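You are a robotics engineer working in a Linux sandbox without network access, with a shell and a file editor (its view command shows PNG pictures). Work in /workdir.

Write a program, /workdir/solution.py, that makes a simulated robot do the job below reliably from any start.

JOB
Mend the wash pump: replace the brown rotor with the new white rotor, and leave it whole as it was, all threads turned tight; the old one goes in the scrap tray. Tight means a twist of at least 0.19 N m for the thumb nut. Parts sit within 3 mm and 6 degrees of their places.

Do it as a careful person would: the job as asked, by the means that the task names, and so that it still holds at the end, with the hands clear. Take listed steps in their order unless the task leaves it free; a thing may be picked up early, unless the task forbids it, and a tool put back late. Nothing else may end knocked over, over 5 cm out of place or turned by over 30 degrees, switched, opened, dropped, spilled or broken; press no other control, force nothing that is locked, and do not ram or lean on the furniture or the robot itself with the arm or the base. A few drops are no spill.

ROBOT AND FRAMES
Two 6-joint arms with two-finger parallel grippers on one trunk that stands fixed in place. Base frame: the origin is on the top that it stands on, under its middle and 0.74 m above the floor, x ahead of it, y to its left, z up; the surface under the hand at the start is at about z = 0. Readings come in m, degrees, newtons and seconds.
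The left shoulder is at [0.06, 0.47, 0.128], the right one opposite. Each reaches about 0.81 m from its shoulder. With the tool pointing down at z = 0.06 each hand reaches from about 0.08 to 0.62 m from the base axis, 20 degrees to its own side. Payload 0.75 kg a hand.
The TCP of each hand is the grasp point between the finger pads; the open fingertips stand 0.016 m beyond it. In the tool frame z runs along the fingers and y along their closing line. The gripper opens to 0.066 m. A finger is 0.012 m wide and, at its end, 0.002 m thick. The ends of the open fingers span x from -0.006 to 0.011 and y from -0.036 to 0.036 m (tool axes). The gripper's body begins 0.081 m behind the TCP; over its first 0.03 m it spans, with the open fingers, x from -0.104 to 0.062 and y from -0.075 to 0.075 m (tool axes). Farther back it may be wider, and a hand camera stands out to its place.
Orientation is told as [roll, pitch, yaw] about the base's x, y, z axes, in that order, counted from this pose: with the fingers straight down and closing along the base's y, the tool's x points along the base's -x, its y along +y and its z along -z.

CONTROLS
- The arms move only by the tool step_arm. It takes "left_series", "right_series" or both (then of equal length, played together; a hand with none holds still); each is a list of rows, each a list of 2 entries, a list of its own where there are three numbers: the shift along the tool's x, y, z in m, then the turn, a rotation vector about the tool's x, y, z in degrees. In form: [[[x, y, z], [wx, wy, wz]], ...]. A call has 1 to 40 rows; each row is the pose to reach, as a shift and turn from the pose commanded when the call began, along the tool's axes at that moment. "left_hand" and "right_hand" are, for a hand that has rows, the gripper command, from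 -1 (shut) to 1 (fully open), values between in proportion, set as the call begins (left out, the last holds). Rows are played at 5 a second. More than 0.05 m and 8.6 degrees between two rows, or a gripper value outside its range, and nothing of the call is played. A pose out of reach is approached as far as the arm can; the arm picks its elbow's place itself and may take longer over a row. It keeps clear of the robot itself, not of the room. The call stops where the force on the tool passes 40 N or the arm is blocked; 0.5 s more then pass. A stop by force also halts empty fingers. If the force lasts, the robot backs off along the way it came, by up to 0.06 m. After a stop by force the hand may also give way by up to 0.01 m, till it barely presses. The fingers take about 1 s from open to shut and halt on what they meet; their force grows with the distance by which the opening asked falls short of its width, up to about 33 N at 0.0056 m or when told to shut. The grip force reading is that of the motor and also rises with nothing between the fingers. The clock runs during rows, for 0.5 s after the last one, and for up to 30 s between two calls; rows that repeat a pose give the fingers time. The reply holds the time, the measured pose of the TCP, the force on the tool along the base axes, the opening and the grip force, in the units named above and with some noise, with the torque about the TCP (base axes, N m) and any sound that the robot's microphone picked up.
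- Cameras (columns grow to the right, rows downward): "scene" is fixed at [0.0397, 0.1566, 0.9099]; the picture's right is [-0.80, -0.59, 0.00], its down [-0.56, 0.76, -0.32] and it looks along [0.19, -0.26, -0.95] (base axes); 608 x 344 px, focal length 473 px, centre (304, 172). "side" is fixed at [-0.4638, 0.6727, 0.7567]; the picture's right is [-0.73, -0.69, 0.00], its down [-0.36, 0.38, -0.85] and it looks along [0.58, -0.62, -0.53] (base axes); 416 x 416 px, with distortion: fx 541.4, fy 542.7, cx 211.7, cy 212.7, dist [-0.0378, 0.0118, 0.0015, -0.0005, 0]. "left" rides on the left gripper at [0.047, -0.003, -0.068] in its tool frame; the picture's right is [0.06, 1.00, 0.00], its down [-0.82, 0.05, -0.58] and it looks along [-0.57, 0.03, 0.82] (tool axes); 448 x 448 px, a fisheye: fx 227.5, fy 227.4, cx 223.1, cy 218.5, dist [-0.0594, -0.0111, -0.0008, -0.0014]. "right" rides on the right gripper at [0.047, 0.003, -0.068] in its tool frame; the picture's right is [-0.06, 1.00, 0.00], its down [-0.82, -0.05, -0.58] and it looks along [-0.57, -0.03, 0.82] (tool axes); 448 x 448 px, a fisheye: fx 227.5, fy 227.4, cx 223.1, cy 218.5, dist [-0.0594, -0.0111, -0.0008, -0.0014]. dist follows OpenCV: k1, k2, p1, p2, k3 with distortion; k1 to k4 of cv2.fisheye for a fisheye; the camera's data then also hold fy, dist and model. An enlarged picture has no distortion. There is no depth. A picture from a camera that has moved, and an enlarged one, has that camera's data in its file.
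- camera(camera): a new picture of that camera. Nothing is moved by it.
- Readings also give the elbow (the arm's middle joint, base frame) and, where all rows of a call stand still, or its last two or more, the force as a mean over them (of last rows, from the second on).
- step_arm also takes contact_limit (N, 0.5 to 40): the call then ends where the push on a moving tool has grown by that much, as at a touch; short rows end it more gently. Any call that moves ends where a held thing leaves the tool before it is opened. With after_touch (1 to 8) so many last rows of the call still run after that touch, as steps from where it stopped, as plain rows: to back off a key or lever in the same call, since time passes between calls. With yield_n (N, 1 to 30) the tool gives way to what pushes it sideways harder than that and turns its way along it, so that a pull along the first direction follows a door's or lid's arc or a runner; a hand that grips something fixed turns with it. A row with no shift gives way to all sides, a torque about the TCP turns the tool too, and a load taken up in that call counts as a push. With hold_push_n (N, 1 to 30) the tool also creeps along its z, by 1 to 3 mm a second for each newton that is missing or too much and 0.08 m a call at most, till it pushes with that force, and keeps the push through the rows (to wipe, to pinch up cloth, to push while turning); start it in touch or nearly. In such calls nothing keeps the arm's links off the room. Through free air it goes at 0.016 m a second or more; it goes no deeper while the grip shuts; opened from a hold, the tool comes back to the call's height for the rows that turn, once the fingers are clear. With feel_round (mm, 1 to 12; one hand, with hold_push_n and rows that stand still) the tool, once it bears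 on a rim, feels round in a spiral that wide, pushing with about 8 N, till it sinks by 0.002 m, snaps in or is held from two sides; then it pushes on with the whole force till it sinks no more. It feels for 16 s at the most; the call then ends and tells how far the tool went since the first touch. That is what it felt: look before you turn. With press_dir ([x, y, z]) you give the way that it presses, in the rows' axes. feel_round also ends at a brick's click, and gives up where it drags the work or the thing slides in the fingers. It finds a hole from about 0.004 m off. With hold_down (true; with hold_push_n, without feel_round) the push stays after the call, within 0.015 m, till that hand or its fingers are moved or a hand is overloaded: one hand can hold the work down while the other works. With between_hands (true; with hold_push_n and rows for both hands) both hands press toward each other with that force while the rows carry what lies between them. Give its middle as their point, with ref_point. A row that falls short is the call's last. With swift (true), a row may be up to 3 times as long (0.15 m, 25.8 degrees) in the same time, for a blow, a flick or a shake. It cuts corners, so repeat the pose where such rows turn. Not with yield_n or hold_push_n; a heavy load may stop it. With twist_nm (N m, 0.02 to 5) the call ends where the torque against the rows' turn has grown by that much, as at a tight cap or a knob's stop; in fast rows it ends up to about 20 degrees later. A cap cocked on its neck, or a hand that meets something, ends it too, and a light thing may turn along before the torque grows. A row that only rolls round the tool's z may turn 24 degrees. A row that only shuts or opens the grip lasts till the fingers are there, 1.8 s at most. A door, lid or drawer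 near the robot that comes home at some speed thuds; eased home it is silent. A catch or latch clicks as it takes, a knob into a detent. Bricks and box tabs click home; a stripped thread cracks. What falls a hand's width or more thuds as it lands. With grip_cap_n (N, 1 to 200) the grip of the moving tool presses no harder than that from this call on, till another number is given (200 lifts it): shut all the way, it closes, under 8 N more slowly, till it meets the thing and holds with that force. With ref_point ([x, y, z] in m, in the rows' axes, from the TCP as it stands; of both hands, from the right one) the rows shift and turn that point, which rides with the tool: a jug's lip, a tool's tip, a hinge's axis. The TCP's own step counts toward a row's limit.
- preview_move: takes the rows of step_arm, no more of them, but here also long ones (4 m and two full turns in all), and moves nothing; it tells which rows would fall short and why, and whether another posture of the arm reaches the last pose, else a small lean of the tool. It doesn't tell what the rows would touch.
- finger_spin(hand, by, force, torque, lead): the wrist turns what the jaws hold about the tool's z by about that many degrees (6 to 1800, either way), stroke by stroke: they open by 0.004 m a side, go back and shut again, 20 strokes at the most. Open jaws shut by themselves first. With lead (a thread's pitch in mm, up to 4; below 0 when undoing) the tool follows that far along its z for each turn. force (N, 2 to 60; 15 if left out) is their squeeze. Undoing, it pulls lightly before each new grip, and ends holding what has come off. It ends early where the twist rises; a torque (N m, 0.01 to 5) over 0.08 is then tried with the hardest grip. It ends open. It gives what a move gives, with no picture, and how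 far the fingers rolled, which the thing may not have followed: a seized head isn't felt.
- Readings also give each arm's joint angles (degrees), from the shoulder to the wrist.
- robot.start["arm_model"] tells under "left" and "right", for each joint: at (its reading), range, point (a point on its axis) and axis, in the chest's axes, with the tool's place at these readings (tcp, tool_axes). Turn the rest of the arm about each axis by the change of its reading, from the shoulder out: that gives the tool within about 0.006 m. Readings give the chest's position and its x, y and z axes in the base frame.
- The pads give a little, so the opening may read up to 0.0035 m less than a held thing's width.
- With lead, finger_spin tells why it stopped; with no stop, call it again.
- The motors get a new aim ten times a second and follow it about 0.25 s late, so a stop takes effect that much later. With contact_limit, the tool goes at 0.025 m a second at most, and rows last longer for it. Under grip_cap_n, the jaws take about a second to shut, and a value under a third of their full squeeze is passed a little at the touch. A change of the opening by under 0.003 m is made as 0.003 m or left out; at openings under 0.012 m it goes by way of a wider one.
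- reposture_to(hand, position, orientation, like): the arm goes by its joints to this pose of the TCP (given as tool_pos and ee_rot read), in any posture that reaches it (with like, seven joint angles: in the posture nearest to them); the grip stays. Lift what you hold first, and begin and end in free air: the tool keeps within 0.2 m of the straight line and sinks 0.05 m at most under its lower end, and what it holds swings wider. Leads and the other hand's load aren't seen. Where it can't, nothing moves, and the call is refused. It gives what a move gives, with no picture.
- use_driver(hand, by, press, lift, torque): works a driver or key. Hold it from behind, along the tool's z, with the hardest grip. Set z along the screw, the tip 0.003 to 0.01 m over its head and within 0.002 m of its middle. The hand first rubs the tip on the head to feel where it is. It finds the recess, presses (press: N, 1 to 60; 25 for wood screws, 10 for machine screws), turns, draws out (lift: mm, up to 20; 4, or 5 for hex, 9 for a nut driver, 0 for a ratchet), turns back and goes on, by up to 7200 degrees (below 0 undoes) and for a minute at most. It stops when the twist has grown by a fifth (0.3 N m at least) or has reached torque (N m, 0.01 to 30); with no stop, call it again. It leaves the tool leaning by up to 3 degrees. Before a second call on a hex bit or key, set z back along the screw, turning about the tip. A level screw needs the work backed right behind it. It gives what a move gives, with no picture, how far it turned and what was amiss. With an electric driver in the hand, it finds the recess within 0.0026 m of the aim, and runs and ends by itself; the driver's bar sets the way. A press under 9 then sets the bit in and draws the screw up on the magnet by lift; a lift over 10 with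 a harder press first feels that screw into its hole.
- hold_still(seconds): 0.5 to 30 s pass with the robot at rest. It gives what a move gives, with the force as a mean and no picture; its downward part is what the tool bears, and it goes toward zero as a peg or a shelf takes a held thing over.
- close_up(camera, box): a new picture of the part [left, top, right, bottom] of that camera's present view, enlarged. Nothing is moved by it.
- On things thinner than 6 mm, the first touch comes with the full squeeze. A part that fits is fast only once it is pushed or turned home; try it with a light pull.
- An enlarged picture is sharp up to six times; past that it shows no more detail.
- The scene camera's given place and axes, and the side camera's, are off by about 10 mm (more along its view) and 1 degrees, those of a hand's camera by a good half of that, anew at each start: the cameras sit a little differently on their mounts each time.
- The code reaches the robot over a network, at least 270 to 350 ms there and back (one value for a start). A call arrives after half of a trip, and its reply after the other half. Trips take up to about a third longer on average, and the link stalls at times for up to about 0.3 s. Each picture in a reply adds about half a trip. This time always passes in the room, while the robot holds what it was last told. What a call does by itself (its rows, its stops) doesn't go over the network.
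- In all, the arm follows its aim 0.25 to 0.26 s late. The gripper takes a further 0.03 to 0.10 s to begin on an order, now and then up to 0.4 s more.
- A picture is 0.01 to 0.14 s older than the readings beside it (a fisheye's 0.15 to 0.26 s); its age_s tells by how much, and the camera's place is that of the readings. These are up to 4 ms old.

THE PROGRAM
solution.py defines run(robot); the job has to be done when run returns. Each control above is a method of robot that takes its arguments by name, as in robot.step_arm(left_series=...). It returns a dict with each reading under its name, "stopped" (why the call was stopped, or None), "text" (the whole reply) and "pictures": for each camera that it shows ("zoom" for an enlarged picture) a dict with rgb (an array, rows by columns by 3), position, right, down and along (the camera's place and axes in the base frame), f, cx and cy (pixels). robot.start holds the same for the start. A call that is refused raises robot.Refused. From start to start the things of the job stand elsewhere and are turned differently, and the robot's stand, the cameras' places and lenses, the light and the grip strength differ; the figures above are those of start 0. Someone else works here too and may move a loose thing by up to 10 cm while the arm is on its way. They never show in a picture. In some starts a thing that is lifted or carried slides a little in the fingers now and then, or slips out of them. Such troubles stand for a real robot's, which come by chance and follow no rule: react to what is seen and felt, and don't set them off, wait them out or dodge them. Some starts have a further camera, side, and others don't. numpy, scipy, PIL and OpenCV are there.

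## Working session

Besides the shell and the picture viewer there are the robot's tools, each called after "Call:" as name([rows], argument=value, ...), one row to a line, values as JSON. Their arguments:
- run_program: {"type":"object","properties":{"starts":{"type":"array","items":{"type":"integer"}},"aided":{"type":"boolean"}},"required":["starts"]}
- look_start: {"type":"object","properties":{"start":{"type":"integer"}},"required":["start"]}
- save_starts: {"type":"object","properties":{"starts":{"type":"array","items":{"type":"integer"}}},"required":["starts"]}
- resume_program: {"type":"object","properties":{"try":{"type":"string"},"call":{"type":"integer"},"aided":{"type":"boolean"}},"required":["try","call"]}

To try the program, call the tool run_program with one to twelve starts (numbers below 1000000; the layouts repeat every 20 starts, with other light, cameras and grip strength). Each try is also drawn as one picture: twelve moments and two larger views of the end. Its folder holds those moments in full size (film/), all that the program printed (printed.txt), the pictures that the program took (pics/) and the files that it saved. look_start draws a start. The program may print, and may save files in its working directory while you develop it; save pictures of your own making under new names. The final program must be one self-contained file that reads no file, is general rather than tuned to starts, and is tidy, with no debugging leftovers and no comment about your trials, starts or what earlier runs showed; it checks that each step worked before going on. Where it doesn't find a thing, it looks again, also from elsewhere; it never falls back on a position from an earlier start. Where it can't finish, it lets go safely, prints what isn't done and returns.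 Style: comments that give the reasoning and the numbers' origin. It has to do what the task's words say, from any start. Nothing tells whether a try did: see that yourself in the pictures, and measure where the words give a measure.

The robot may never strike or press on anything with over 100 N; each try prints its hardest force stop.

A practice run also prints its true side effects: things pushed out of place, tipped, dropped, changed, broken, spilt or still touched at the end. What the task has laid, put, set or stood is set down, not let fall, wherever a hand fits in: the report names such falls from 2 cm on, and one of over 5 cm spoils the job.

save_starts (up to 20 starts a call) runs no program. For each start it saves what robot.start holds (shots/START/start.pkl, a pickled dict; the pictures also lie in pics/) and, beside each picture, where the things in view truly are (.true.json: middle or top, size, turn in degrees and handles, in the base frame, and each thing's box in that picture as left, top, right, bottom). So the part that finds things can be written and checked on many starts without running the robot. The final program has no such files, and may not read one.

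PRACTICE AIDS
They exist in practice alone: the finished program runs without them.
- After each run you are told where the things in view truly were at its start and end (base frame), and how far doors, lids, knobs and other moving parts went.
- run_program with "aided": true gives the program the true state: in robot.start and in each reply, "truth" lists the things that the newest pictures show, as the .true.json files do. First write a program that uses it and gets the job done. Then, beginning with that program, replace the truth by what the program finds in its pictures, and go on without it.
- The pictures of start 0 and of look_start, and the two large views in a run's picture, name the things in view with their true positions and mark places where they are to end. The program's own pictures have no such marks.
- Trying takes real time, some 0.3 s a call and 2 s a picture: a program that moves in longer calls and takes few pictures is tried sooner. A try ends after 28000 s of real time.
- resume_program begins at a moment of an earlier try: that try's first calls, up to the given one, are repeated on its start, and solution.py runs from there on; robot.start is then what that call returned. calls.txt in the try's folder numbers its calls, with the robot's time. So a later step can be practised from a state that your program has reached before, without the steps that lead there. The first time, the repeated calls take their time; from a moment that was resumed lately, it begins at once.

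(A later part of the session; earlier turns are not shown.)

```bash
cd /workdir; cat src/40_arm.py; sed -n 250,275p src/70_mend.py
```

```text
# ---------------------------------------------------------------------------
# The arms.
# ---------------------------------------------------------------------------

class Trouble(Exception):
    """A step has not worked."""


class Slip(Trouble):
    """A part has left the fingers. That comes by chance, so it is no reason to give up."""


class Link:
    """The robot's calls, with the newest readings kept."""

    def __init__(self, robot):
        self.robot, self.readings = robot, robot.start

    def call(self, name, **arguments):
        try:
            reply = getattr(self.robot, name)(**arguments)
        except self.robot.Refused as refusal:
            raise Trouble(f"the robot has refused a call: {refusal}") from None
        if "left_tool_pos" in reply:
            self.readings = reply
        return reply


class Chain:
    """The arm as its motors report it. The third of the seven joints is a dummy."""

    JOINTS = [0, 1, 3, 4, 5, 6]

    def __init__(self, start, side):
        model, chest = start["arm_model"][side], 1000 * np.array(start["chest position"])
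        self.at = np.array(model["at"])[self.JOINTS]
        self.range = np.array(model["range"])[self.JOINTS]
        self.points = 1000 * np.array(model["point"])[self.JOINTS] + chest
        self.axes = unit(np.array(model["axis"])[self.JOINTS])
        self.home = pose(1000 * np.array(model["tcp"]) + chest, turn(turn_vector(np.array(model["tool_axes"]).T)))

    def solve(self, angles):
        """The tool's pose, and its shift and turn per degree of each joint."""
        link, points, axes = np.eye(4), [], []
        for point, axis, angle in zip(self.points, self.axes, angles - self.at):
            points.append(carry(link, point))
            axes.append(link[:3, :3] @ axis)
            spin = turn(axis * angle)
            link = link @ pose(point - spin @ point, spin)
        tool = link @ self.home
        return tool, np.vstack([np.radians(np.cross(axes, tool[:3, 3] - np.array(points))).T, np.array(axes).T])

    def angles_for(self, target, angles, tool_at=None):
        """Joint angles near the given ones that bring the tool to target, and the miss that is left."""
        for _ in range(30):
            tool, slopes = self.solve(angles)
            miss = gap(target, tool_at(angles) if tool_at else tool)
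            if length(miss) < 0.003:
                break
            step = np.linalg.solve(slopes.T @ slopes + 0.002 * np.eye(6), slopes.T @ miss)
            angles = np.clip(angles + step * min(1, 25 / np.abs(step).max()), *self.range.T)
        return angles, length(miss)


# How far each joint's command can change before friction lets it move (degrees).
DEAD_BAND = np.array([0.45, 0.8, -0.85, 0.25, 0.35, 0.4])
# A shake that dies away from twice the dead band leaves each joint in its middle.
WIGGLE = np.linspace(2.0, 0.55, 22) * (-1) ** np.arange(22)

# What is not known of an arm at first, one standard deviation: six joint offsets,
# the sag at shoulder and elbow, where it stands, how its camera sits about the
# fingertips, and a last trim that holds only near the newest picture.
DOUBTS = np.array([2.5, 0.6, 0.6, 3, 2, 2.5, 0.4, 0.3, 25, 25, 1.5,
                   0.3, 0.3, 0.4, 0.4, 0.4, 0.15, 0.5, 0.5, 0.5, 0.12, 0.12, 0.12])
TRIM = slice(17, 23)


class Arm:
    """One arm. Its poses are true ones, in the frame that the pump's plate fixes.

    The motors' readings are off by millimetres and degrees, but smoothly so. A
    Kalman filter learns the errors from each picture of the plate, and between
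    pictures the corrected readings are good to a few tenths of a millimetre.
    """

    def __init__(self, link, side):
        self.link, self.side = link, side
        self.chain = Chain(link.robot.start, side)
        first = link.robot.start["pictures"][side]
        self.grey = bench_grey(first["rgb"])
        self.lens = Picture(first, self.grey)
        self.told_mount = inverse(self.reported()) @ self.lens.told
        self.finger_mount = self.told_mount
        self.errors, self.covariance = np.zeros(len(DOUBTS)), np.diag(DOUBTS ** 2)
        self.aim = self.reported()   # the commanded pose, from which rows are counted
        self.droop = np.zeros(6)     # what to add to the joints' command so that they arrive
        self.drag = []               # the wrist's torque readings after turning freely: its own friction
        self.held, self.held_width = None, 0.0
        self.learnt = False

    # --- readings ---

    def reading(self, name):
        return self.link.readings[f"{self.side}_{name}"]

    def reported(self):
        axes = Rotation.from_euler("xyz", self.reading("ee_rot"), degrees=True).as_matrix()
        return pose(1000 * np.array(self.reading("tool_pos")), axes @ FINGERS_DOWN)

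    def angles(self, reported=None):
        rounded = np.array(self.reading("joint angles"))[Chain.JOINTS]
        return self.chain.angles_for(self.reported() if reported is None else reported, rounded)[0]

    @property
    def width(self):
        return 1000 * self.reading("width")

    @property
    def has_lost(self):
        return self.held is not None and self.width < self.held_width - 7

    @property
    def tool(self):
        return self.tool_at(self.angles())

    @property
    def shoulder(self):
        return self.chain.points[1] + self.errors[8:11]

    # --- the true arm ---

    def tool_at(self, angles, errors=None):
        errors = self.errors if errors is None else errors
        levers = self.chain.solve(angles)[1][2, 1:3] / 6   # about 1 at the usual reach
        tool = self.chain.solve(angles + errors[:6] + np.r_[0, errors[6:8] * levers, 0, 0, 0])[0]
        return bridged(shifted(tool, errors[8:11]), errors[TRIM])

    def mount(self, errors=None):
        """The camera's pose in the tool's frame."""
        errors = self.errors if errors is None else errors
        return pose((0, 0, TIP)) @ nudge(errors[11:17]) @ pose((0, 0, -TIP)) @ self.finger_mount

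    def outward(self, place):
        """The bearing of a place from the shoulder: at that yaw the wrist is in the middle of its range."""
        return np.degrees(np.arctan2(place[1] - self.shoulder[1], place[0] - self.shoulder[0]))

    def wound(self, tool):
        """A tool's yaw, counted so that it never jumps within the wrist's range."""
        middle = self.outward(tool[:3, 3])
        return (yaw_of(swing(tool[:3, 2], -UP) @ tool[:3, :3]) - middle + 180) % 360 - 180 + middle

    def angles_for(self, target):
        """Joint angles for a true pose."""
        swung = self.outward(target[:3, 3]) - self.outward(self.chain.home[:3, 3])
        seed = self.chain.at.copy()
        seed[0] += swung / self.chain.axes[0, 2]
        seed[5] += (self.wound(target) - yaw_of(self.chain.home) - swung) / np.sign(self.chain.axes[5, 2])
        angles, miss = self.chain.angles_for(target, seed, self.tool_at)
        if miss > 0.1:
            raise Trouble(f"a place is out of the {self.side} arm's reach")
        return angles

    def reaches(self, target):
        """Whether a pose can be taken with elbow and wrist well bent and every joint off its stops.

        By the arm's model the wrist lies 200 behind the TCP and gets 606 from the shoulder at most.
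        """
        wrist = length(carry(target, (0, 0, -200)) - self.shoulder)
        if not 220 < wrist < 592 or abs(self.wound(target) - self.outward(target[:3, 3])) > 158:
            return False
        try:
            angles = self.angles_for(target)
        except Trouble:
            return False
        return angles[4] > 15 and np.abs(angles[:, None] - self.chain.range).min() > 6

    def learn(self, picture, plate, fit):
        """Update the errors from a fit of the plate, whose pose is known."""
        self.errors[TRIM] = 0
        self.covariance[TRIM, :] = self.covariance[:, TRIM] = 0
        self.covariance[TRIM, TRIM] = np.diag(DOUBTS[TRIM] ** 2)

        def miss(errors):
            camera = self.tool_at(picture.angles, errors) @ self.mount(errors)
            return six_of(inverse(fit.view) @ inverse(camera) @ plate.pose)

        noise = 2 * fit.covariance + np.diag([0.05, 0.05, 0.1, 0.03, 0.03, 0.03]) ** 2
        errors = self.errors
        for _ in range(3):
            now = miss(errors)
            slopes = np.stack([(miss(errors + 0.01 * e) - now) / 0.01 for e in np.eye(len(errors))], 1)
            gain = self.covariance @ slopes.T @ np.linalg.inv(slopes @ self.covariance @ slopes.T + noise)
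            errors = self.errors - gain @ (now + slopes @ (self.errors - errors))
        self.errors, self.covariance = errors, self.covariance - gain @ slopes @ self.covariance
        self.learnt = True

    # --- the hand's camera ---

    def picture(self, points=None):
        """The whole fisheye view, or an enlargement that just holds the points."""
        if points is None:
            data = self.link.call("camera", camera=self.side)["pictures"][self.side]
            self.grey = bench_grey(data["rgb"])
        else:
            box = self.box_for(carry(inverse(self.tool @ self.mount()), points))
            data = self.link.call("close_up", camera=self.side, box=box)["pictures"]["zoom"]
        picture = Picture(data, self.grey)
        picture.angles = self.angles(picture.told @ inverse(self.told_mount))
        picture.pose, picture.hand = self.tool_at(picture.angles) @ self.mount(), (self.mount(), self.width)
        return picture

    def box_for(self, points):
        """The fisheye box whose undistorted enlargement spans points in the camera's frame."""
        flat = np.clip(points[:, :2] / np.maximum(points[:, 2:], 1), -1.45, 1.45)
        middle, half = (flat.max(0) + flat.min(0)) / 2, max(np.ptp(flat, axis=0).max() / 2, 0.16)
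        wanted = np.clip([middle - half, middle + half], -1.45, 1.45)
        box = self.lens.pixels(np.c_[wanted, [1, 1]])
        for _ in range(15):
            rim = np.stack(np.meshgrid(*np.linspace(*box, 5).T), -1).reshape(-1, 2)
            rays = self.lens.rays(rim)
            flat = rays[:, :2] / rays[:, 2:]
            spanned = np.array([flat.min(0), flat.max(0)])
            box += 0.5 * self.lens.focal * (np.arctan(wanted) - np.arctan(spanned))
        box[1] = np.maximum(box[1], box[0] + 20)
        return [int(v) for v in np.clip(np.rint(box), 0, self.lens.size).ravel()]

    # --- moves ---

    def send(self, rows, **options):
        """Play rows of shift and turn, 5 a second. Tells why the call was stopped, if it was."""
        series = [[(row[:3] / 1000).tolist(), row[3:].tolist()] for row in rows]
        reply = self.link.call("step_arm", **{f"{self.side}_series": series}, **options)
        self.aim = self.aim @ nudge(rows[-1])
        if reply["stopped"]:
            self.aim = self.reported()
        elif "out of reach" in reply["text"]:   # then the robot's command has stayed behind as well
            self.aim = self.chain.solve(self.angles() + self.droop)[0]
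        if self.held:
            self.held.pose = self.tool @ self.held.grip
        return reply["stopped"]

    def play(self, commands, **options):
        stopped = self.send([six_of(inverse(self.aim) @ command) for command in commands], **options)
        if self.has_lost:
            raise Slip(f"the {self.held.name} has slipped out of the fingers")
        if stopped:
            raise Trouble(f"the {self.side} arm was stopped: {stopped}")

    def between(self, start, end, share):
        """A pose on the straight way; yaw and lean are blended apart, so that the wrist stays in its range."""
        leans = np.array([turn_vector(swing(-UP, tool[:3, 2])) for tool in (start, end)])
        weights = np.array([1 - share, share])
        level = pointing_down(weights @ [start[:3, 3], end[:3, 3]], weights @ [self.wound(start), self.wound(end)])
        return bridged(level, np.r_[0, 0, 0, weights @ leans])

    def move(self, *targets, speed=130.0, spin=38.0):
        """Go through true poses in straight lines, to within the friction's few millimetres."""
        commands, last = [], self.aim
        for target in targets:
            end = self.chain.solve(self.angles_for(target) + self.droop)[0]
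            tenths = [self.between(last, end, share) for share in np.linspace(0, 1, 11)]
            seconds = 10 * max(max(length(step[:3]) / speed, length(step[3:]) / spin) for step in map(gap, tenths[1:], tenths))
            count = int(5 * seconds) + 1
            commands += [self.between(last, end, share) for share in np.arange(1, count + 1) / count] + [end]
            last = end
        for first in range(0, len(commands), 20):   # 20 rows turn by less than half a turn
            self.play(commands[first:first + 20])
        if length(gap(last, self.reported())[:3]) > 40:
            raise Trouble(f"the {self.side} arm has not got where it was sent")

    def shake_to(self, target, strength=1.0):
        """Go to a near pose with a dying shake, which undoes the joints' friction."""
        angles = self.angles_for(target)
        start = self.chain.angles_for(self.aim, self.angles())[0]
        end = angles + self.droop
        shares = np.minimum(1, np.arange(1, len(WIGGLE) + 2) / 8)
        commands = [self.chain.solve(start + share * (end - start) + strength * shake * DEAD_BAND)[0]
                    for share, shake in zip(shares, np.r_[WIGGLE, 0])]
        self.play(commands)
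        return angles - self.angles()

    def glide(self, target, speed=20.0):
        """A short straight move with the friction made up for: good to about a millimetre sideways."""
        angles = self.angles_for(target)
        start, end = self.chain.angles_for(self.aim, self.angles())[0], angles + self.droop
        way = length(self.chain.solve(end)[0][:3, 3] - self.aim[:3, 3])
        count = int(np.clip(2 * np.ceil(2.5 * way / speed), 4, 38))
        lead = 0.45 * np.abs(DEAD_BAND) * np.clip((end - start) / 0.15, -1, 1)
        path = [start + (end - start) * (k + 1) / count + lead + 0.7 * (-1) ** k * DEAD_BAND for k in range(count)]
        self.play([self.chain.solve(joints)[0] for joints in path + [end]])

    def settle(self, target, within=0.8, height=2.0, point=(0, 0, TIP), tries=7):
        """Bring a point of the tool to its place in free air; tells the sideways miss."""
        if length(gap(target, self.tool)) > 15:
            self.move(target)
        for attempt in range(tries):
            self.droop += (0.7 if attempt == 0 else 0.45) * self.shake_to(target)
            miss = carry(target, point) - carry(self.tool, point)
            if length(miss[:2]) < within * (1 + 0.1 * attempt) and abs(miss[2]) < height * (1 + 0.1 * attempt):
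                break
        return length(miss[:2])

    def jaws(self, width):
        """The argument that sets the opening; 0 shuts the fingers on what they meet, with about 33 N."""
        return {f"{self.side}_hand": float(np.clip(width / 33 - 1, -1, 1))}

    def fingers(self, width):
        if width == 0 or abs(width - self.width) > 3:
            self.send(np.zeros((6, 6)), **self.jaws(width))

    def roll(self, by, pace, width=None, rise=0.0, **options):
        """Turn the wrist alone, counterclockwise from above, by pace degrees a row; first set the fingers if asked."""
        shares = np.linspace(0, 1, int(np.ceil(abs(by) / pace)) + 1)[1:]
        if width is not None:
            shares, options = np.r_[np.zeros(4), shares], {**options, **self.jaws(width)}
        return self.send([share * np.array([0, 0, -rise, 0, 0, -by]) for share in shares], **options)
                self.release(arm, part)
                raise Trouble(f"the {part.name} does not come free")
        self.feel(arm)

    def feel(self, arm):
        """Measure how the held part sits in the fingers, where it may have slid or swung."""
        part = arm.held
        if not (self.sight(arm, part, [2, 2, 4, 3, 3, 2], 40, (0, 6, 12)) or self.sight(arm, part, [4, 4, 6, 12, 12, 6], 70, (0, 8, 16))):
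            return False
        part.grip = inverse(arm.tool) @ part.pose
        return True

    def release(self, arm, part):
        arm.held = None
        arm.fingers(opening(max(part.girth, arm.width)))
        arm.glide(raised(arm.tool, self.clearance(arm.tool, part) + 2), 30)

    def set_down(self, arm, tool):
        """Lower the held part to where the tool's pose puts it on a flat top, and let go."""
        def bottom(tool):
            return carry(tool @ part.grip, part.skin())[:, 2].min()

        part = arm.held
        goal, floor = tool @ part.grip, bottom(tool)
        self.travel(arm, raised(tool, 35))
        self.feel(arm)
```

```bash
cd /workdir; cat src/30_parts.py
```

```text
# ---------------------------------------------------------------------------
# The fingers and the pump's parts, as measured from enlarged pictures.
# ---------------------------------------------------------------------------

PAD_MIDDLE = 3.0   # how far the middle of the pads lies from the wrist's axis, along the tool's x


def finger_outline(width):
    """The end of each finger and the two edges that run back from it, in the tool's frame."""
    rows = []
    for side in (-1, 1):
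        y = side * width / 2
        rows += [line((-1, y, TIP), (7.3, y, TIP), (0, -side, 0), spacing=0.6),
                 line((-2.2, y + 0.1 * side, TIP - 1), (-9.7, y + 2.13 * side, TIP - 22), (0, -side, 0), spacing=1),
                 line((8.33, y + 2.38 * side, TIP - 1), (12.55, y + 11.35 * side, TIP - 22), (1, 0, 0), spacing=1)]
    return np.vstack(rows)


def behind_fingers(points, width):
    """Which points, in the tool's frame with the eye's place first, the fingers hide."""
    eye, points = points[0], points[1:]
    covered = np.zeros(len(points), bool)
    for z in np.arange(TIP + 0.5, -45, -2.0):
        back = TIP - z
        x, y, _ = (eye + (points - eye) * ((z - eye[2]) / np.maximum(points[:, 2:] - eye[2], 1e-3))).T
        covered |= ((points[:, 2] > z) & (x > -3 - 0.36 * back) & (x < 9.3 + 0.2 * back)
                    & (np.abs(y) > width / 2 - 0.8 + 0.1 * back) & (np.abs(y) < width / 2 + 3.2 + 0.45 * back))
    return covered


def lowest_tip(tool, width):
    return carry(tool, hand_points(width)[:18])[:, 2].min()


def hand_points(width):
    """Points all over the fingers, the camera and the gripper's body, in the tool's frame."""
    points = []
    for back in np.arange(0, 96, 6):
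        inner, outer = width / 2 + 0.1 * back, min(width / 2 + 2.5 + 0.43 * back, 75)
        points += [(x, side * y, TIP - back) for side in (-1, 1) for y in (inner, (inner + outer) / 2, outer)
                   for x in np.linspace(-2 - 0.36 * back, 8.3 + 0.2 * back, 3)]
    points += [(x, y, z) for x in (32, 47, 64) for y in (-15, 0, 15) for z in (-60, -72)]
    points += [(x, y, -81) for x in np.linspace(-104, 62, 15) for y in np.linspace(-75, 75, 13)]
    points += [(x, y, z) for x in np.linspace(-104, 70, 6) for y in np.linspace(-75, 75, 6) for z in (-111, -150)]
    return np.array(points)


class Thing:
    """Something with known edges and a known bulk, and the pose at which it was last seen."""

    solids = []
    rough = 0.1      # how far its true edges stray from the outline
    lost_at = None   # while its pose is unknown: where it was last

    def __init__(self, name, pose=None):
        self.name, self.pose = name, pose

    def edges(self, eye):
        raise NotImplementedError

    def unhidden(self, rows, eye, beyond=False):
        """The edges that the thing itself does not hide; with beyond, those that do not have it behind them."""
        cores = [(*spine, radius - 0.8, low + 0.8, high - 0.8) for *spine, radius, low, high in self.solids]
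        return rows[~hidden(rows[:, :3], eye, cores, beyond)]

    def outline(self, eye):
        return self.unhidden(self.edges(eye), eye)

    def refined(self, picture, view):
        return view

    @property
    def span(self):
        """How far it reaches from its axis."""
        return max(np.hypot(x, y) + radius for x0, y0, x1, y1, radius, _, _ in self.solids for x, y in ((x0, y0), (x1, y1)))

    def skin(self, margin=0.0):
        """Points round the rims of the solids, 64 for each."""
        round_about = circle((0, 0, 0), 1, 1, count=16)[:, :3]
        return np.vstack([(x, y, z) + (radius + margin) * round_about for x0, y0, x1, y1, radius, low, high in self.solids
                          for x, y in ((x0, y0), (x1, y1)) for z in (low, high)])


class Mast(Thing):
    """The robot's trunk: a round foot, and a pole that leans back by 17 degrees. The arms' feet count with it."""

    solids = ([(0, 0, 0, 0, 50, 0, 60), (0, 0, 0, 0, 38, 60, 100)] + [(60, y, 60, y, 112, 0, 70) for y in (-470, 470)]
              + [(27 - 0.3 * z, 0, 9 - 0.3 * z, 0, 22, z, z + 60) for z in range(100, 700, 60)])


class Leaflet(Thing):
    """An A3 board that leans back by 27 degrees. The origin is in the middle of its foot, x away from the robot."""

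    # Only the fixed camera measures it, so these steps stand 15 mm proud of it, except at its foot, where parts may roll.
    solids = [(x, -205, x, 205, 20, 0, min(2 * x + 10, 280)) for x in range(19, 200, 14)]


class Plate(Thing):
    """The fixed plate with its cradle. The origin is on the bench under the rotor, x toward the outlet."""

    solids = [(-66, y, 66, y, 9, 0, 8) for y in np.linspace(-66, 66, 12)] + [(-28, y, 28, y, 9, 0, 26) for y in (-36, 36)]

    def outline(self, eye):
        """The yellow label, the four screws and the black cradle."""
        rows = [line((-73.2, -50, 8), (-73.2, 50, 8), (1, 0, 0), YELLOW, 0.25),
                line((-61.1, -50, 8), (-61.1, 50, 8), (-1, 0, 0), YELLOW, 0.25)]
        for side in (-1, 1):
            rows.append(line((-72, 50 * side, 8), (-63, 50 * side, 8), (0, -side, 0), YELLOW, 0.25, spacing=1))
            z = 8 if side * eye[1] > 44.6 else 26   # the foot of a wall that faces the eye, else its top
            rows.append(line((-36, 44.6 * side, z), (36, 44.6 * side, z), (0, side, 0), LIGHT, 0.15))
            for end in (-1, 1):
                rows.append(circle((66 * end, 66 * side, 8.5), 4.05, -1, LIGHT, 0.08, 24))
                z = 8 if end * eye[0] > 36.6 else 26
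                rows.append(line((36.6 * end, 32 * side, z), (36.6 * end, 44 * side, z), (end, 0, 0), LIGHT, 0.15, spacing=1))
        return np.vstack(rows)


STUDS = (52.0, -52.0)   # their y on the motor


class Motor(Thing):
    """The motor, which lies loose in the cradle with about 0.6 mm of play. Its frame is like the plate's."""

    solids = ([(0, 0, 0, 0, 31, 44, 58), (0, -52, 0, 52, 10, 52, 58), (0, 0, 0, 0, 18.2, 58, 63),
               (-40, -10, -40, 10, 10.5, 12, 42), (-25, -10, -25, 10, 10.5, 12, 42), (-60, -7, -60, 7, 4, 28, 32)]
              + [(0, y, 0, y, 3, 58, 102) for y in STUDS])

    def edges(self, eye):
        """The red seal, the sides of the red coil, and the studs."""
        rows = [circle((0, 0, 58), 27.63, 1, RED, 0.1, 70), circle((0, 0, 58), 24.97, -1, RED, 0.1, 70)]
        for y in STUDS:
            side = np.sign(y)
            if side * eye[1] < 17:
                rows.append(line((-46, 20.7 * side, 38.6), (-26, 20.7 * side, 38.6), (0, -side, 0), RED, 0.1, spacing=1))
            rows.append(flanks((0, y, 60), (0, y, 90), 2.85, eye, 0, LIGHT, 0.04))
        return np.vstack(rows)


class Part(Thing):
    """A part that comes off. Its frame has the origin in its foot and z up its axis.

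    radius and height are those of the round body that the fingers take, waist is
    where their tips go, seat is the foot's height in the pump, and entry tells how
    far above its seat the part first meets what guides it. tints colour its
    solids in turn. It is sought by the first, which is centred at the height heart.
    spare_grips are other ways to take it when it has fallen: a point, the width
    there, and whether the fingers close along the axis instead of across it.
    """

    rests = (0, 90, 180)   # the tilts at which it can lie on a flat top
    symmetry = 0      # the least spin after which it looks the same; 0 for any
    grip = None       # while it is held: its pose in the tool's frame

    @property
    def girth(self):
        return 2 * self.radius

    @property
    def middle(self):
        return carry(self.pose, (0, 0, self.height / 2))

    @property
    def top(self):
        return np.r_[self.middle[:2], carry(self.pose, self.skin())[:, 2].max()]

    @property
    def stands(self):
        return tilt_of(self.pose) < 10

    @property
    def level(self):
        """Its pose without the few degrees of tilt that a fit leaves on a part that stands."""
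        return upright(self.middle - self.height / 2 * UP, yaw_of(self.pose)) if self.stands else self.pose

    @property
    def lean(self):
        """While it is held: the angle between its axis and the fingers."""
        return 180 - tilt_of(self.grip)

    def colours(self, picture):
        return np.max([picture.tint(name) for name in self.tints], 0)

    def lose(self):
        self.lost_at, self.pose = self.middle, None

    def hold(self, lean, spin, point=None, endwise=False):
        """The tool's pose in the part's frame, leaning about the line along which the fingers close.

        From the side, the tips must pass well beyond the axis, and the pads' middle must lie on it.
        """
        axes = turn([0, 0, spin]) @ turn([0, -lean, 0]) @ FINGERS_DOWN @ turn([0, 0, 90 * endwise])
        sideways = np.sin(np.radians(lean)) ** 2
        return pose(point or (0, 0, self.waist + 3), axes) @ pose((-PAD_MIDDLE * sideways, 0, 3 + 3 * sideways - TIP))

    def landing(self, slant):
        """Its pose on the bench, over the origin, as upright as a hand that slants by so much can hold it."""
        axes = turn(unit(np.cross(UP, self.grip[2, :3])) * max(0.0, self.lean - slant))
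        return pose(np.r_[-axes[:2, 2] * self.height / 2, -(self.skin() @ axes[2]).min()], axes)

    def distinct(self, poses, count):
        """The numbers of the first few poses that differ by more than 20 degrees in a way that shows."""
        axes, kept = [0, 2] if self.symmetry == 360 else [2], []
        for number, candidate in enumerate(poses):
            if len(kept) < count and all(np.abs(candidate - poses[k])[:3, axes].max() > 0.35 for k in kept):
                kept.append(number)
        return kept

    def tipped(self, start, height, angles):
        """A pose tipped to eight sides, about the point of its axis at a height."""
        pivot, sides = pose(height * UP), circle((0, 0, 0), 1, 1, count=8)[:, :3]
        return [bridged(start @ pivot, np.r_[0, 0, 0, angle * side]) @ inverse(pivot) for angle in angles for side in sides]

    def attitudes(self):
        """Every way it might lie, some 15 degrees apart."""
        spins = range(0, 360, 20) if self.symmetry == 360 else [0]
        return [turn([0, 0, yaw]) @ turn([tilt, 0, 0]) @ turn([0, 0, spin]) for tilt in range(0, 181, 15) for spin in spins
                for yaw in np.linspace(0, 360, max(1, round(24 * np.sin(np.radians(tilt)))), endpoint=False)]


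class Nut(Part):
    tints, heart = ["yellow"], 8
    radius, height, waist, seat, entry = 12.2, 14, 5.5, 96, 6
    solids = [(0, 0, 0, 0, 12.2, 4, 14), (0, 0, 0, 0, 7, 0, 4)]
    spare_grips = [((0, 0, 7), 14, True)]
    rough = 0.35

    def edges(self, eye):
        """The knurl and the boss under it against the background, the bore, and from below the boss's rim."""
        rows = [self.unhidden(np.vstack([drum(12.2, 4.3, 13.7, eye, 1, YELLOW, 0.12), drum(7, 0.2, 4, eye, 1, YELLOW, 0.12)]), eye, True)]
        if abs(eye[2] - 7) > 0.3 * length(eye):
            rows.append(circle((0, 0, 14 * (eye[2] > 0)), 3.2, -1, LIGHT, 0.03, 30))
        if eye[2] < -0.6 * length(eye):
            rows.append(drum(7, 0, 3, eye, 0, LIGHT, 0.03))
        return np.vstack(rows)


class Ring(Part):
    tints, heart = ["blue"], 12.5
    radius, height, waist, seat, entry = 23.0, 25, 14, 58, 20
    solids = [(0, 0, 0, 0, 23, 0, 25)]
    spare_grips = [((0, 0, 12.5), 25, True)]
    symmetry = 60

    def edges(self, eye):
        rows = [drum(22.95, 0.2, 24.5, eye, 1, BLUE, 0.1)]
        if eye[2] > 25:
            rows.append(circle((0, 0, 25), 8.85, -1, BLUE, 0.1, 50, eye, 100))
        elif eye[2] < 0:
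            rows.append(circle((0, 0, 0), 19, -1, LIGHT, 0.05, 80, eye, 100))
        return np.vstack(rows)

    def refined(self, picture, view):
        """The spin, from the six dark windows in its wall; they are 19 degrees wide."""
        eye = inverse(view)[:3, 3]
        if length(eye[:2]) < 35:
            return view
        angles = np.degrees(np.arctan2(eye[1], eye[0])) + np.arange(-45, 45.1, 0.5)
        wall = np.array([[turn([0, 0, angle]) @ (23, 0, z) for z in (11, 13.5, 16)] for angle in angles])
        shade = picture.sample(picture.mixes, picture.pixels(carry(view, wall)))[..., LIGHT].mean(1)
        rise = np.gradient(cv2.GaussianBlur(shade, (0, 0), 1.5).ravel())
        spins = np.arange(-30, 30, 0.5)
        off = (angles - spins[:, None]) % 60 - 30   # from the nearest window's middle
        votes = (np.exp(-(off - 9.5) ** 2 / 2) - np.exp(-(off + 9.5) ** 2 / 2)) @ rise
        return view @ upright((0, 0, 0), spins[np.argmax(votes)])


class Rotor(Part):
    heart, rests = 38, (0, 75, 180)
    radius, height, waist, seat, entry = 17.0, 46, 37, 32, 31
    solids = [(0, 0, 0, 0, 17, 32, 46), (0, 0, 0, 0, 9.5, 0, 28)]
    spare_grips = [((0, 0, 19), 19, False), ((0, 0, 7), 19, False), ((0, 0, 23), 46, True)]
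    rough = 0.25

    def __init__(self, name, *tints):
        super().__init__(name)
        self.tints = tints

    def edges(self, eye):
        """The stem, the rims of the impeller, which is open at the side, and its eye. The brown one shows by its hue."""
        stem, rim = ((-1, LIGHT, 0.08), (1, LIGHT, 0.04)) if "white" in self.tints else ((0, BLUE, 0.05), (0, YELLOW, 0.04))
        rows = [drum(9.5, 0.3, 27.5, eye, *stem)]
        for z, shows in ((45.8, eye[2] > 46), (32.2, eye[2] < 32)):
            rows.append(circle((0, 0, z), 17, *rim, 64, -eye if shows else eye, 110 if shows else 60))
        if eye[2] > 46:
            rows.append(circle((0, 0, 45.8), 7.4, -1, LIGHT, 0.08, 44, eye, 120))
        return np.vstack(rows)


class Housing(Part):
    tints, heart, rests = ["black"], 20, (0, 90, 120, 135, 180)
    radius, height, waist, seat, entry = 14.6, 56, 41, 58, 44
    solids = [(0, 0, 0, 0, 28.75, 0, 32), (0, 0, 0, 0, 14.9, 32, 56), (0, -52, 0, 52, 2, 0, 30),
              (20, -8.7, 52, -8.7, 9, 8, 25)] + [(0, y, 0, y, 8, 0, 32) for y in STUDS]
    spare_grips = [((0, 0, 51), 29.2, False), ((0, 0, 16), 57.5, False)] + [((0, y, 16), 16, False) for y in STUDS]
    symmetry = 360

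    def edges(self, eye):
        rows = np.vstack([drum(28.75, 0, 32, eye, -1, LIGHT, 0.04), drum(14.85, 33, 55.5, eye, -1, LIGHT, 0.04),
                          flanks((30, -8.7, 16.5), (52, -8.7, 16.5), 8.9, eye, -1, LIGHT, 0.04)]
                         + [drum(8, 0, 31.8, eye, -1, LIGHT, 0.04, y) for y in STUDS])
        return self.unhidden(rows, eye, beyond=True)   # black on black shows no edge

    def refined(self, picture, view):
        """Only the outlet tells which way round it is, and that has few edges: so look on which side it is black."""
        outlet, black = list(product((34, 39, 44, 49), (-12.7, -4.7), (12.5, 20.5))), picture.tint("black")
        views = [view, view @ upright((0, 0, 0), 180)]
        readings = [picture.read(black, carry(picture.pose @ each, outlet)) for each in views]
        here, opposite = (np.mean((1 - dark) * seen) for dark, seen in readings)   # the shares that are not black
        return views[int(here > opposite + 0.4)]
```

```bash
cd /workdir; cat src/50_bench.py; cat src/10_geometry.py; ls runs | tail -14; cat dev/b.sh; cat dev/rig3.py; cat dev/exp_slip.py
```

```text
# ---------------------------------------------------------------------------
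# What stands where on the bench.
# ---------------------------------------------------------------------------

CELL = 4.0
CORNER = np.array([-200.0, -560.0])
GRID = np.dstack([*np.meshgrid(CORNER[0] + CELL * np.arange(230), CORNER[1] + CELL * np.arange(281), indexing="ij"),
                  np.zeros((230, 281))])


def disc(radius):
    size = int(np.ceil(radius / CELL))
    return (np.hypot(*np.mgrid[-size:size + 1, -size:size + 1]) <= radius / CELL).astype(np.uint8)


def mean_within(image, radius):
    return cv2.filter2D(image, -1, disc(radius) / np.float32(disc(radius).sum()))


def plan_of(picture, tint, height):
    """Where a colour lies, as a plan of the bench, for things at a height or a plan of heights."""
    values, seen = picture.read(picture.tint(tint), GRID + np.multiply.outer(height, UP))
    return values * seen


def find_pump(picture):
    """The plate's pose from its colours alone: the red coil with the long yellow label beside it."""
    marks = [("yellow", [(-67, y, 8) for y in np.arange(-46, 47, 4.0)], 1),
             ("yellow", [(-67, y, 8) for y in (-66, -60, 60, 66)] + [(-86, y, 0) for y in (-40, -20, 0, 20, 40)], -1),
             ("red", [(x, y, 42) for x in (-48, -42, -36) for y in (-17, -13, 13, 17)], 1),   # beside its white lettering
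             ("red", [(x, y, 42) for x in (-58, -42) for y in (-27, 27)] + [(-62, 0, 42)], -1)]
    places = GRID[mean_within(plan_of(picture, "red", 42), 20) > 0.1] * (1, 1, 0)
    tints = {name: picture.tint(name) for name in ("yellow", "red")}
    yaws = np.arange(-180, 180, 3.0)
    if not len(places):
        return None
    places = places[np.argsort(np.hypot(places[:, 0] - 250, places[:, 1]))[:1500]]
    scores = np.ones((len(yaws), len(places)))
    for row, yaw in zip(scores, yaws):
        for name, points, sign in marks:
            values, seen = picture.read(tints[name], places[:, None] + (np.array(points) + (42, 0, 0)) @ turn([0, 0, yaw]).T)
            row *= (values * seen).mean(1) if sign > 0 else 1 - (values * seen).mean(1)
    if scores.max() < 0.35:
        return None
    first = np.unravel_index(np.argmax(scores), scores.shape)
    turned = (yaws - yaws[first[0]] + 180) % 360 - 180
    good = (scores > 0.85 * scores.max()) & (np.abs(turned)[:, None] < 15) & (np.linalg.norm(places - places[first[1]], axis=1) < 15)
    rows, columns = np.nonzero(good)
    return upright(places[columns].mean(0), yaws[first[0]] + turned[rows].mean()) @ pose((42, 0, 0))


def find_tray(picture):
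    """The middle of the tray's floor, if all of it shows: the tray is the one large yellow thing, 150 x 110 mm."""
    yellow = cv2.morphologyEx((plan_of(picture, "yellow", 25) > 0.5).astype(np.uint8), cv2.MORPH_CLOSE, disc(10))
    for contour in cv2.findContours(yellow, cv2.RETR_EXTERNAL, cv2.CHAIN_APPROX_SIMPLE)[0]:
        (column, row), sides, _ = cv2.minAreaRect(contour)
        if np.abs(CELL * (np.sort(sides) + 1) - (110, 150)).max() < 20 and cv2.contourArea(contour) > 0.8 * np.prod(sides):
            return np.r_[CORNER + CELL * np.array([row, column]), 4.0]
    return None


def find_leaflet(picture):
    """The leaflet's pose, from the bright paper along its foot and its sides. It faces the robot."""
    slope = np.array([np.sin(np.radians(27)), 0, np.cos(np.radians(27))])
    rim = np.array([(0, y, 0) for y in np.arange(-200, 201, 20)]
                   + [up * slope + (0, y, 0) for up in np.arange(15, 200, 30) for y in (-210, 210)])
    inward = np.array([slope if point[2] == 0 else (0, -np.sign(point[1]), 0) for point in rim])
    light = np.log(cv2.GaussianBlur(picture.mixes[..., LIGHT], (0, 0), 1.0) + 0.05)
    places = GRID[115:205, 80:222].reshape(-1, 3)
    best, most = None, 0.3
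    for yaw in np.arange(-30, 30.1, 1.5):
        (paper, seen), (bench, _) = (picture.read(light, places[:, None] + (rim + step * inward) @ turn([0, 0, yaw]).T)
                                     for step in (6, -6))
        scores = np.where(seen, np.clip((paper - bench) / 0.2, -1, 1), 0).mean(1)
        if scores.max() > most:
            best, most = upright(places[np.argmax(scores)], yaw), scores.max()
    return best


def spots_like(picture, part, tops):
    """Places where a patch of a part's colour and size lies on the bench or the pump, the likeliest first."""
    heights, radius = tops + part.heart, part.solids[0][4]
    plan = plan_of(picture, part.tints[0], heights)
    inner = mean_within(cv2.morphologyEx(plan, cv2.MORPH_CLOSE, disc(radius / 2)), 0.8 * radius)
    ring = np.rint(circle((0, 0, 0), (part.span + 14) / CELL, 1, count=12)[:, :2]).astype(int)
    ground = np.max([plan_of(picture, "grey", heights), plan_of(picture, "yellow", heights), tops > 0], 0)
    ground = mean_within(ground * (1 - plan), 5)
    scores = cv2.GaussianBlur(inner * np.mean([np.roll(ground, step, (0, 1)) for step in ring], 0) ** 2, (0, 0), 1.0)
    peaks = (scores == cv2.dilate(scores, disc(2 * radius))) & (scores > 0.08) & (inner > 0.2)
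    spots = GRID[peaks] + np.outer(heights[peaks], UP)
    far = 0 if part.lost_at is None else np.linalg.norm((spots - part.lost_at)[:, :2], axis=1)
    return spots[np.argsort(-scores[peaks] / (1 + (far / 200) ** 2))]   # what falls bounces 150 mm at times


def likely_poses(picture, part, spot, supports):
    """The few distinct poses whose silhouettes best cover a part's colours in an enlarged picture.

    The part is tried in every attitude, along the ray to the spot, resting at each height of supports.
    """
    size, reach = picture.size // 4, 14
    colours = np.dstack([cv2.resize(picture.tint(name), size, interpolation=cv2.INTER_AREA) for name in part.tints])
    clear = picture.clear(picture.rays(4 * np.dstack(np.meshgrid(*map(np.arange, size))) + 1.5))
    target = np.pad((2 * colours - 1) * clear[..., None], [(reach, reach)] * 2 + [(0, 0)])
    inks = np.resize(np.eye(len(part.tints)), (len(part.solids), len(part.tints))).tolist()
    skin, eye, camera = part.skin() - part.heart * UP, picture.pose[:3, 3], inverse(picture.pose)
    trials = []
    for axes in part.attitudes():
        for height in supports - (skin @ axes[2]).min():
            trial = camera @ pose(eye + (spot - eye) * (height - eye[2]) / (spot - eye)[2], axes)
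            rims, shape = carry(trial, skin).reshape(len(inks), -1, 3), np.zeros_like(colours)
            for k in np.argsort(-np.linalg.norm(rims.mean(1), axis=1)):   # the nearest solid is drawn last
                cv2.fillConvexPoly(shape, cv2.convexHull(np.int32(4 * (picture.pixels(rims[k]) - 1.5))), inks[k], shift=4)
            _, score, _, shift = cv2.minMaxLoc(cv2.matchTemplate(target, shape, cv2.TM_CCORR))
            trials.append((score, trial, 4.0 * (np.array(shift) - reach)))
    poses = []
    for _, trial, shift in sorted(trials, key=lambda trial: -trial[0]):
        place = length(trial[:3, 3]) * picture.rays(picture.pixels(trial[:3, 3]) + shift)
        poses.append(picture.pose @ pose(place, trial[:3, :3]) @ pose(-part.heart * UP))
    # Silhouettes say little about tilt, so the best of each way to rest on a flat top are always given.
    groups = [poses] + [[guess for guess in poses if abs(tilt_of(guess) - tilt) < 1] for tilt in part.rests]
    return [guesses[k] for guesses in groups for k in part.distinct(guesses, 5)]


class Bench:
    """The things whose shapes are known, and a map of whatever else is in the way."""

    def __init__(self, things):
        self.things = things
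        self.bare, self.clutter = np.zeros((2, *GRID.shape[:2]), bool)
        self.heights = np.zeros(GRID.shape[:2])

    def known(self, ignore=()):
        return [thing for thing in self.things if thing.pose is not None and thing not in ignore]

    def hides(self, points, eye, ignore=(), margin=1.0):
        covered = np.zeros(len(points), bool)
        for thing in self.known(ignore):
            local = carry(inverse(thing.pose), np.vstack([eye, points]))
            solids = [(*spine, radius + margin, low, high) for *spine, radius, low, high in thing.solids]
            covered |= hidden(local[1:], local[0], solids)
        return covered

    def tops(self, ignore):
        """A plan of the heights of the things on which a part could come to lie."""
        tops = np.zeros(GRID.shape[:2], np.float32)
        for thing in self.known(ignore):
            near = np.linalg.norm(GRID - thing.pose[:3, 3] * (1, 1, 0), axis=-1) < thing.span
            for height in range(6, 120, 4):
                inside = distances(carry(inverse(thing.pose), GRID[near] + height * UP), thing.solids) < 0
                tops[near] = np.maximum(tops[near], inside * (height + 2))
        return tops

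    def survey(self, picture):
        """Map what a wide picture shows within some 50 degrees of straight down."""
        eye = picture.pose[:3, 3]
        slope = np.abs(cv2.GaussianBlur(picture.mixes[..., LIGHT], (0, 0), 0.8) - cv2.GaussianBlur(picture.mixes[..., LIGHT], (0, 0), 2.5))
        plain, seen = picture.read(picture.tint("grey") * (slope < 0.06), GRID)
        seen &= np.linalg.norm(GRID - eye, axis=-1) < 1.6 * eye[2]
        shown = ~self.hides(GRID[seen], eye, margin=5)
        self.bare[seen], self.clutter[seen] = shown & (plain[seen] > 0.5), shown & (plain[seen] <= 0.5)
        # The tray and the block, the only other things about, are 30 mm high.
        self.heights = 30.0 * cv2.morphologyEx(self.clutter.astype(np.uint8), cv2.MORPH_OPEN, np.ones((2, 2), np.uint8))

    def room(self, arm, tool, width, ignore=(), load=None):
        """The least gap between a hand, with the points of its load, and everything else."""
        local = hand_points(width)
        points, pads = carry(tool, local), np.where(local[:, 2] < -55, 8.0, 0.0)
        wrist = carry(tool, (0, 0, -170))
        forearm = np.linspace(wrist, np.r_[arm.shoulder[:2], wrist[2]], 40)[:24]
        points, pads = np.vstack([points, forearm]), np.r_[pads, np.full(len(forearm), 55.0)]
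        if load is not None:
            points, pads = np.vstack([points, carry(tool, load)]), np.r_[pads, np.zeros(len(load))]
        cells = np.clip(np.rint((points[:, :2] - CORNER) / CELL).astype(int), 0, np.array(GRID.shape[:2]) - 1)
        gaps = points[:, 2] - self.heights[cells[:, 0], cells[:, 1]]
        for thing in self.known(ignore):
            near = np.linalg.norm(points[:, :2] - thing.pose[:2, 3], axis=1) < thing.span + 80
            if near.any():
                gaps[near] = np.minimum(gaps[near], distances(carry(inverse(thing.pose), points[near]), thing.solids))
        return (gaps - pads).min()

    def free_places(self, part, near, margin):
        """Places of bare bench with a margin round a part, the nearest first. The map's clutter includes shadows."""
        taken = cv2.morphologyEx((~self.bare).astype(np.uint8), cv2.MORPH_OPEN, np.ones((2, 2), np.uint8))
        places = GRID[::4, ::4][CELL * cv2.distanceTransform(1 - taken, cv2.DIST_L2, 3)[::4, ::4] > part.span + 0.4 * margin]
        for thing in self.known([part]):
            places = places[distances(carry(inverse(thing.pose), places + 5 * UP), thing.solids) > part.span + margin]
        return places[np.argsort(np.linalg.norm(places[:, :2] - near[:2], axis=1))]
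from contextlib import suppress
from functools import partial
from itertools import product

import cv2
import numpy as np
from scipy.spatial.transform import Rotation

# ---------------------------------------------------------------------------
# Frames. Lengths are in mm and angles in degrees; a pose is a 4 x 4 matrix.
# ---------------------------------------------------------------------------

UP = np.array([0.0, 0.0, 1.0])
FINGERS_DOWN = np.diag([-1.0, 1.0, -1.0])   # the tool's axes at roll = pitch = yaw = 0


def turn(vector):
    return cv2.Rodrigues(np.radians(np.array(vector, float)))[0]


def turn_vector(matrix):
    return Rotation.from_matrix(matrix[:3, :3]).as_rotvec(degrees=True)


def pose(place=(0, 0, 0), axes=np.eye(3)):
    matrix = np.eye(4)
    matrix[:3, :3], matrix[:3, 3] = axes, place
    return matrix


def inverse(matrix):
    return pose(-matrix[:3, :3].T @ matrix[:3, 3], matrix[:3, :3].T)


def carry(matrix, points):
    return np.asarray(points, float) @ matrix[:3, :3].T + matrix[:3, 3]


def nudge(six):
    """The pose for a shift and a rotation vector."""
    return pose(six[:3], turn(six[3:]))


def six_of(matrix):
    return np.r_[matrix[:3, 3], turn_vector(matrix)]


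def gap(target, actual):
    """The shift and the turn, in the outer frame's axes, that lead from one pose to another."""
    return np.r_[target[:3, 3] - actual[:3, 3], turn_vector(target[:3, :3] @ actual[:3, :3].T)]


def bridged(matrix, six):
    return pose(matrix[:3, 3] + six[:3], turn(six[3:]) @ matrix[:3, :3])


def pointing_down(place, yaw=0.0):
    return pose(place, turn([0, 0, yaw]) @ FINGERS_DOWN)


def shifted(matrix, by):
    return pose(matrix[:3, 3] + by, matrix[:3, :3])


def upright(place, yaw=0.0):
    return pose(place, turn([0, 0, yaw]))


def yaw_of(matrix):
    """The yaw of a part or of a tool that points down; both have y level."""
    return np.degrees(np.arctan2(-matrix[0, 1], matrix[1, 1]))


def tilt_of(matrix):
    """How far a part's axis is from upright; 180 less the slant of a tool."""
    return np.degrees(np.arccos(np.clip(matrix[2, 2], -1, 1)))


def unit(vectors):
    vectors = np.asarray(vectors, float)
    return vectors / (np.linalg.norm(vectors, axis=-1, keepdims=True) + 1e-12)


def length(vector):
    return float(np.linalg.norm(vector))


def swing(start, end):
    """The shortest rotation that takes one direction to another."""
    axis = np.cross(start, end)
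    return turn(unit(axis) * np.degrees(np.arctan2(length(axis), np.dot(start, end))))

022_start98
022_start99
023_start201
023_start203
023_start206
023_start208
023_start209
023_start210
023_start211
023_start214
023_start215
023_start217
023_start218
023_start219
cd /workdir; (cat src/*.py; echo "TRACE='calibrate find identify plan_righting lift park seat scrap back_off'.split()"; cat dev/rig3.py $1 $2) > solution.py; python -c "import ast;ast.parse(open('solution.py').read())"


# ---- development rig ----
import pickle,time,traceback
np.set_printoptions(precision=2,suppress=True,linewidth=200)
LOG=[]; FITS=[]
_call=Link.call
def _logged(self,name,**k):
    if not LOG: LOG.append(('start',{},self.robot.start))
    t=time.time(); r=_call(self,name,**k); LOG.append((name,k,dict(r,real=time.time()-t)))
    if r.get('stopped'): note('STOP',name,r['stopped'])
    for l in r['text'].split('\n'):
        if 'sound' in l or 'heard' in l: note('SOUND',l)
    return r
Link.call=_logged
import sys
NOTES=open('notes.txt','w')
_print=print
def print(*a,**k): _print(*a,file=NOTES,flush=True); _print(*a) if not str(a[0]).startswith('#') else None
def note(*a): print(f'#{len(LOG)-1}',*[np.round(x,2) if isinstance(x,(float,np.floating)) else x for x in a])
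_picture=Arm.picture
def _pic(self,points=None):
    p=_picture(self,points); p.n=len(LOG)-1; LOG[-1][2]['note']=dict(camera=p.pose,mount=self.mount(),width=self.width,side=self.side,grey=self.grey,fits=[]); return p
Arm.picture=_pic
_fit=Crew.fit
def _f(self,arm,picture,thing,guess,*a,**k):
    f=_fit(self,arm,picture,thing,guess,*a,**k)
    if hasattr(f,'rows'): LOG[picture.n][2]['note']['fits'].append(dict(name=thing.name,view=f.view,rows=f.rows,matched=f.matched,share=f.share,pose=f.pose,guess=guess,plate=self.plate.pose,held=arm.held is thing))
    return f
Crew.fit=_f
def _trace(cls,name):
    f=getattr(cls,name)
    def g(self,*a,**k):
        note(f't={self.link.readings["clock"]:.0f}',name,*[getattr(x,'name',getattr(x,'side','')) for x in a]); return f(self,*a,**k)
    setattr(cls,name,g)
for _n in TRACE: _trace(Repair,_n)
_init=Repair.__init__
def _i(self,robot): _init(self,robot); JOB.append(self)
JOB=[]; Repair.__init__=_i
_run=run
def run(robot):
    t=time.time()
    try: _run(robot)
    finally:
        print('real',round(time.time()-t),'cpu',round(time.process_time()))
        b=JOB[0].bench; LOG[0][2]['bench']=dict(bare=b.bare,clutter=b.clutter,heights=b.heights)
        pickle.dump(LOG,open('log.pkl','wb'))

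# snapshots
import io,zlib,base64
class _P(pickle.Pickler):
    def persistent_id(s,o):
        if isinstance(o,type) and globals().get(o.__name__) is o and o.__name__!='partial' and o.__module__==Link.__module__: return o.__name__
        if isinstance(o,Link): return 'link'
        if isinstance(o,np.ndarray) and o.shape==(448,448,3) or isinstance(o,np.ndarray) and o.shape==(448,448,4): return 'none'
def _snap(job):
    b=io.BytesIO(); _P(b).dump(job.__dict__); return base64.b64encode(zlib.compress(b.getvalue())).decode()
def _restore(job,text):
    class U(pickle.Unpickler):
        def persistent_load(s,i): return job.link if i=='link' else None if i=='none' else globals()[i]
    job.__dict__.update(U(io.BytesIO(zlib.decompress(base64.b64decode(text)))).load())
SNAPS=[]; RESUME=None; STOP=None; OFFSET=0
_steps=Repair.steps
def _st(self):
    first=0
    if RESUME:
        first=RESUME[0]; _restore(self,RESUME[1]); now=self.link.readings
        for k,r in SINCE:
            self.link.readings=r; arm=self.left if 'left_series' in k else self.right; row=k[arm.side+'_series'][-1]
            arm.aim=arm.reported() if r['stopped'] else arm.aim@nudge(np.r_[1000*np.array(row[0]),row[1]])
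        self.link.readings=now
        if 'experiment' in globals(): return [('experiment',lambda:experiment(self) or True)]
    def wrap(i,name,f):
        def g():
            if not SNAPS or SNAPS[-1][0]!=i: SNAPS.append((i,OFFSET+max(0,len(LOG)-1),_snap(self))); note(f't={self.link.readings["clock"]:.0f} STEP {i}',name)
            return f()
        return g
    return [(name,wrap(i,name,f)) for i,(name,f) in enumerate(_steps(self))][first:STOP]
Repair.steps=_st
_run2=run
def run(robot):
    if RESUME:
        st=dict(robot.start if 'left_tool_pos' in robot.start else robot.hold_still(seconds=0.5)); st.update(FIRST); 
        class R:
            start=st; Refused=robot.Refused
            def __getattr__(s,n): return getattr(robot,n)
        r=R()
    try: _run2(r if RESUME else robot)
    finally: pickle.dump((SNAPS,{k:LOG[0][2][k] for k in ('pictures','arm_model','chest position')}),open('snaps.pkl','wb'))

def true(name,near=None):
    for _,_,r in LOG[::-1]:
        t=r.get('truth')
        if t:
            T=[x for x in (t['things'] if isinstance(t,dict) else t) if name in x['name'] and 'centre' in x]
            if near is not None: T=[x for x in T if abs(1000*x['centre'][1]-near)<30]
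            if T: return f"{np.rint(1000*np.array(T[0]['centre'])).astype(int)} y{T[0]['yaw']:.0f} t{T[0]['tilt']}"

# ---- experiment: let parts slip ----
SL=dict(rng=None,n=0)
def _let_go(arm,why):
    part=arm.held; arm.held=None; arm.fingers(min(66,arm.width+25)); arm.link.call('hold_still',seconds=1.0); arm.fingers(0); arm.held=part
    note('INJECT',part.name,why,part.middle,arm.width)
    if arm.has_lost: raise Slip('injected slip '+part.name+why)
_lift=Repair.lift
def _lift2(self,arm,part):
    if SL['rng'] is None:
        SL['rng']=r=np.random.default_rng(int(self.link.robot.start['pictures']['left']['rgb'].astype(np.int64).sum()))
        keys=[(n,w) for n in ('first thumb nut','second thumb nut','housing','diffuser ring') for w in (0,1)]+[('brown rotor',0),('white rotor',0)]
        p=np.array([1,1,1,1,1,1,1,1,2,2.]); SL['plan']={keys[k]:r.choice(['top','carry'],p=[.4,.6]) for k in r.choice(10,NSLIP,False,p/p.sum())}; note('PLAN',SL['plan'])
    r=SL['rng']; back=int(self.tray is not None and not isinstance(part,Rotor)); how=SL['plan'].pop((part.name,back),None)
    _lift(self,arm,part)
    if how=='carry':
        t=raised(arm.tool,45); arm.move(t); way=unit((self.plate.pose[:3,3]-t[:3,3] if not self.on_pump(part) else arm.shoulder-t[:3,3])*(1,1,0))
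        arm.move(shifted(t,way*r.uniform(15,70)))
    if how: _let_go(arm,how)
Repair.lift=_lift2
NSLIP=3
```

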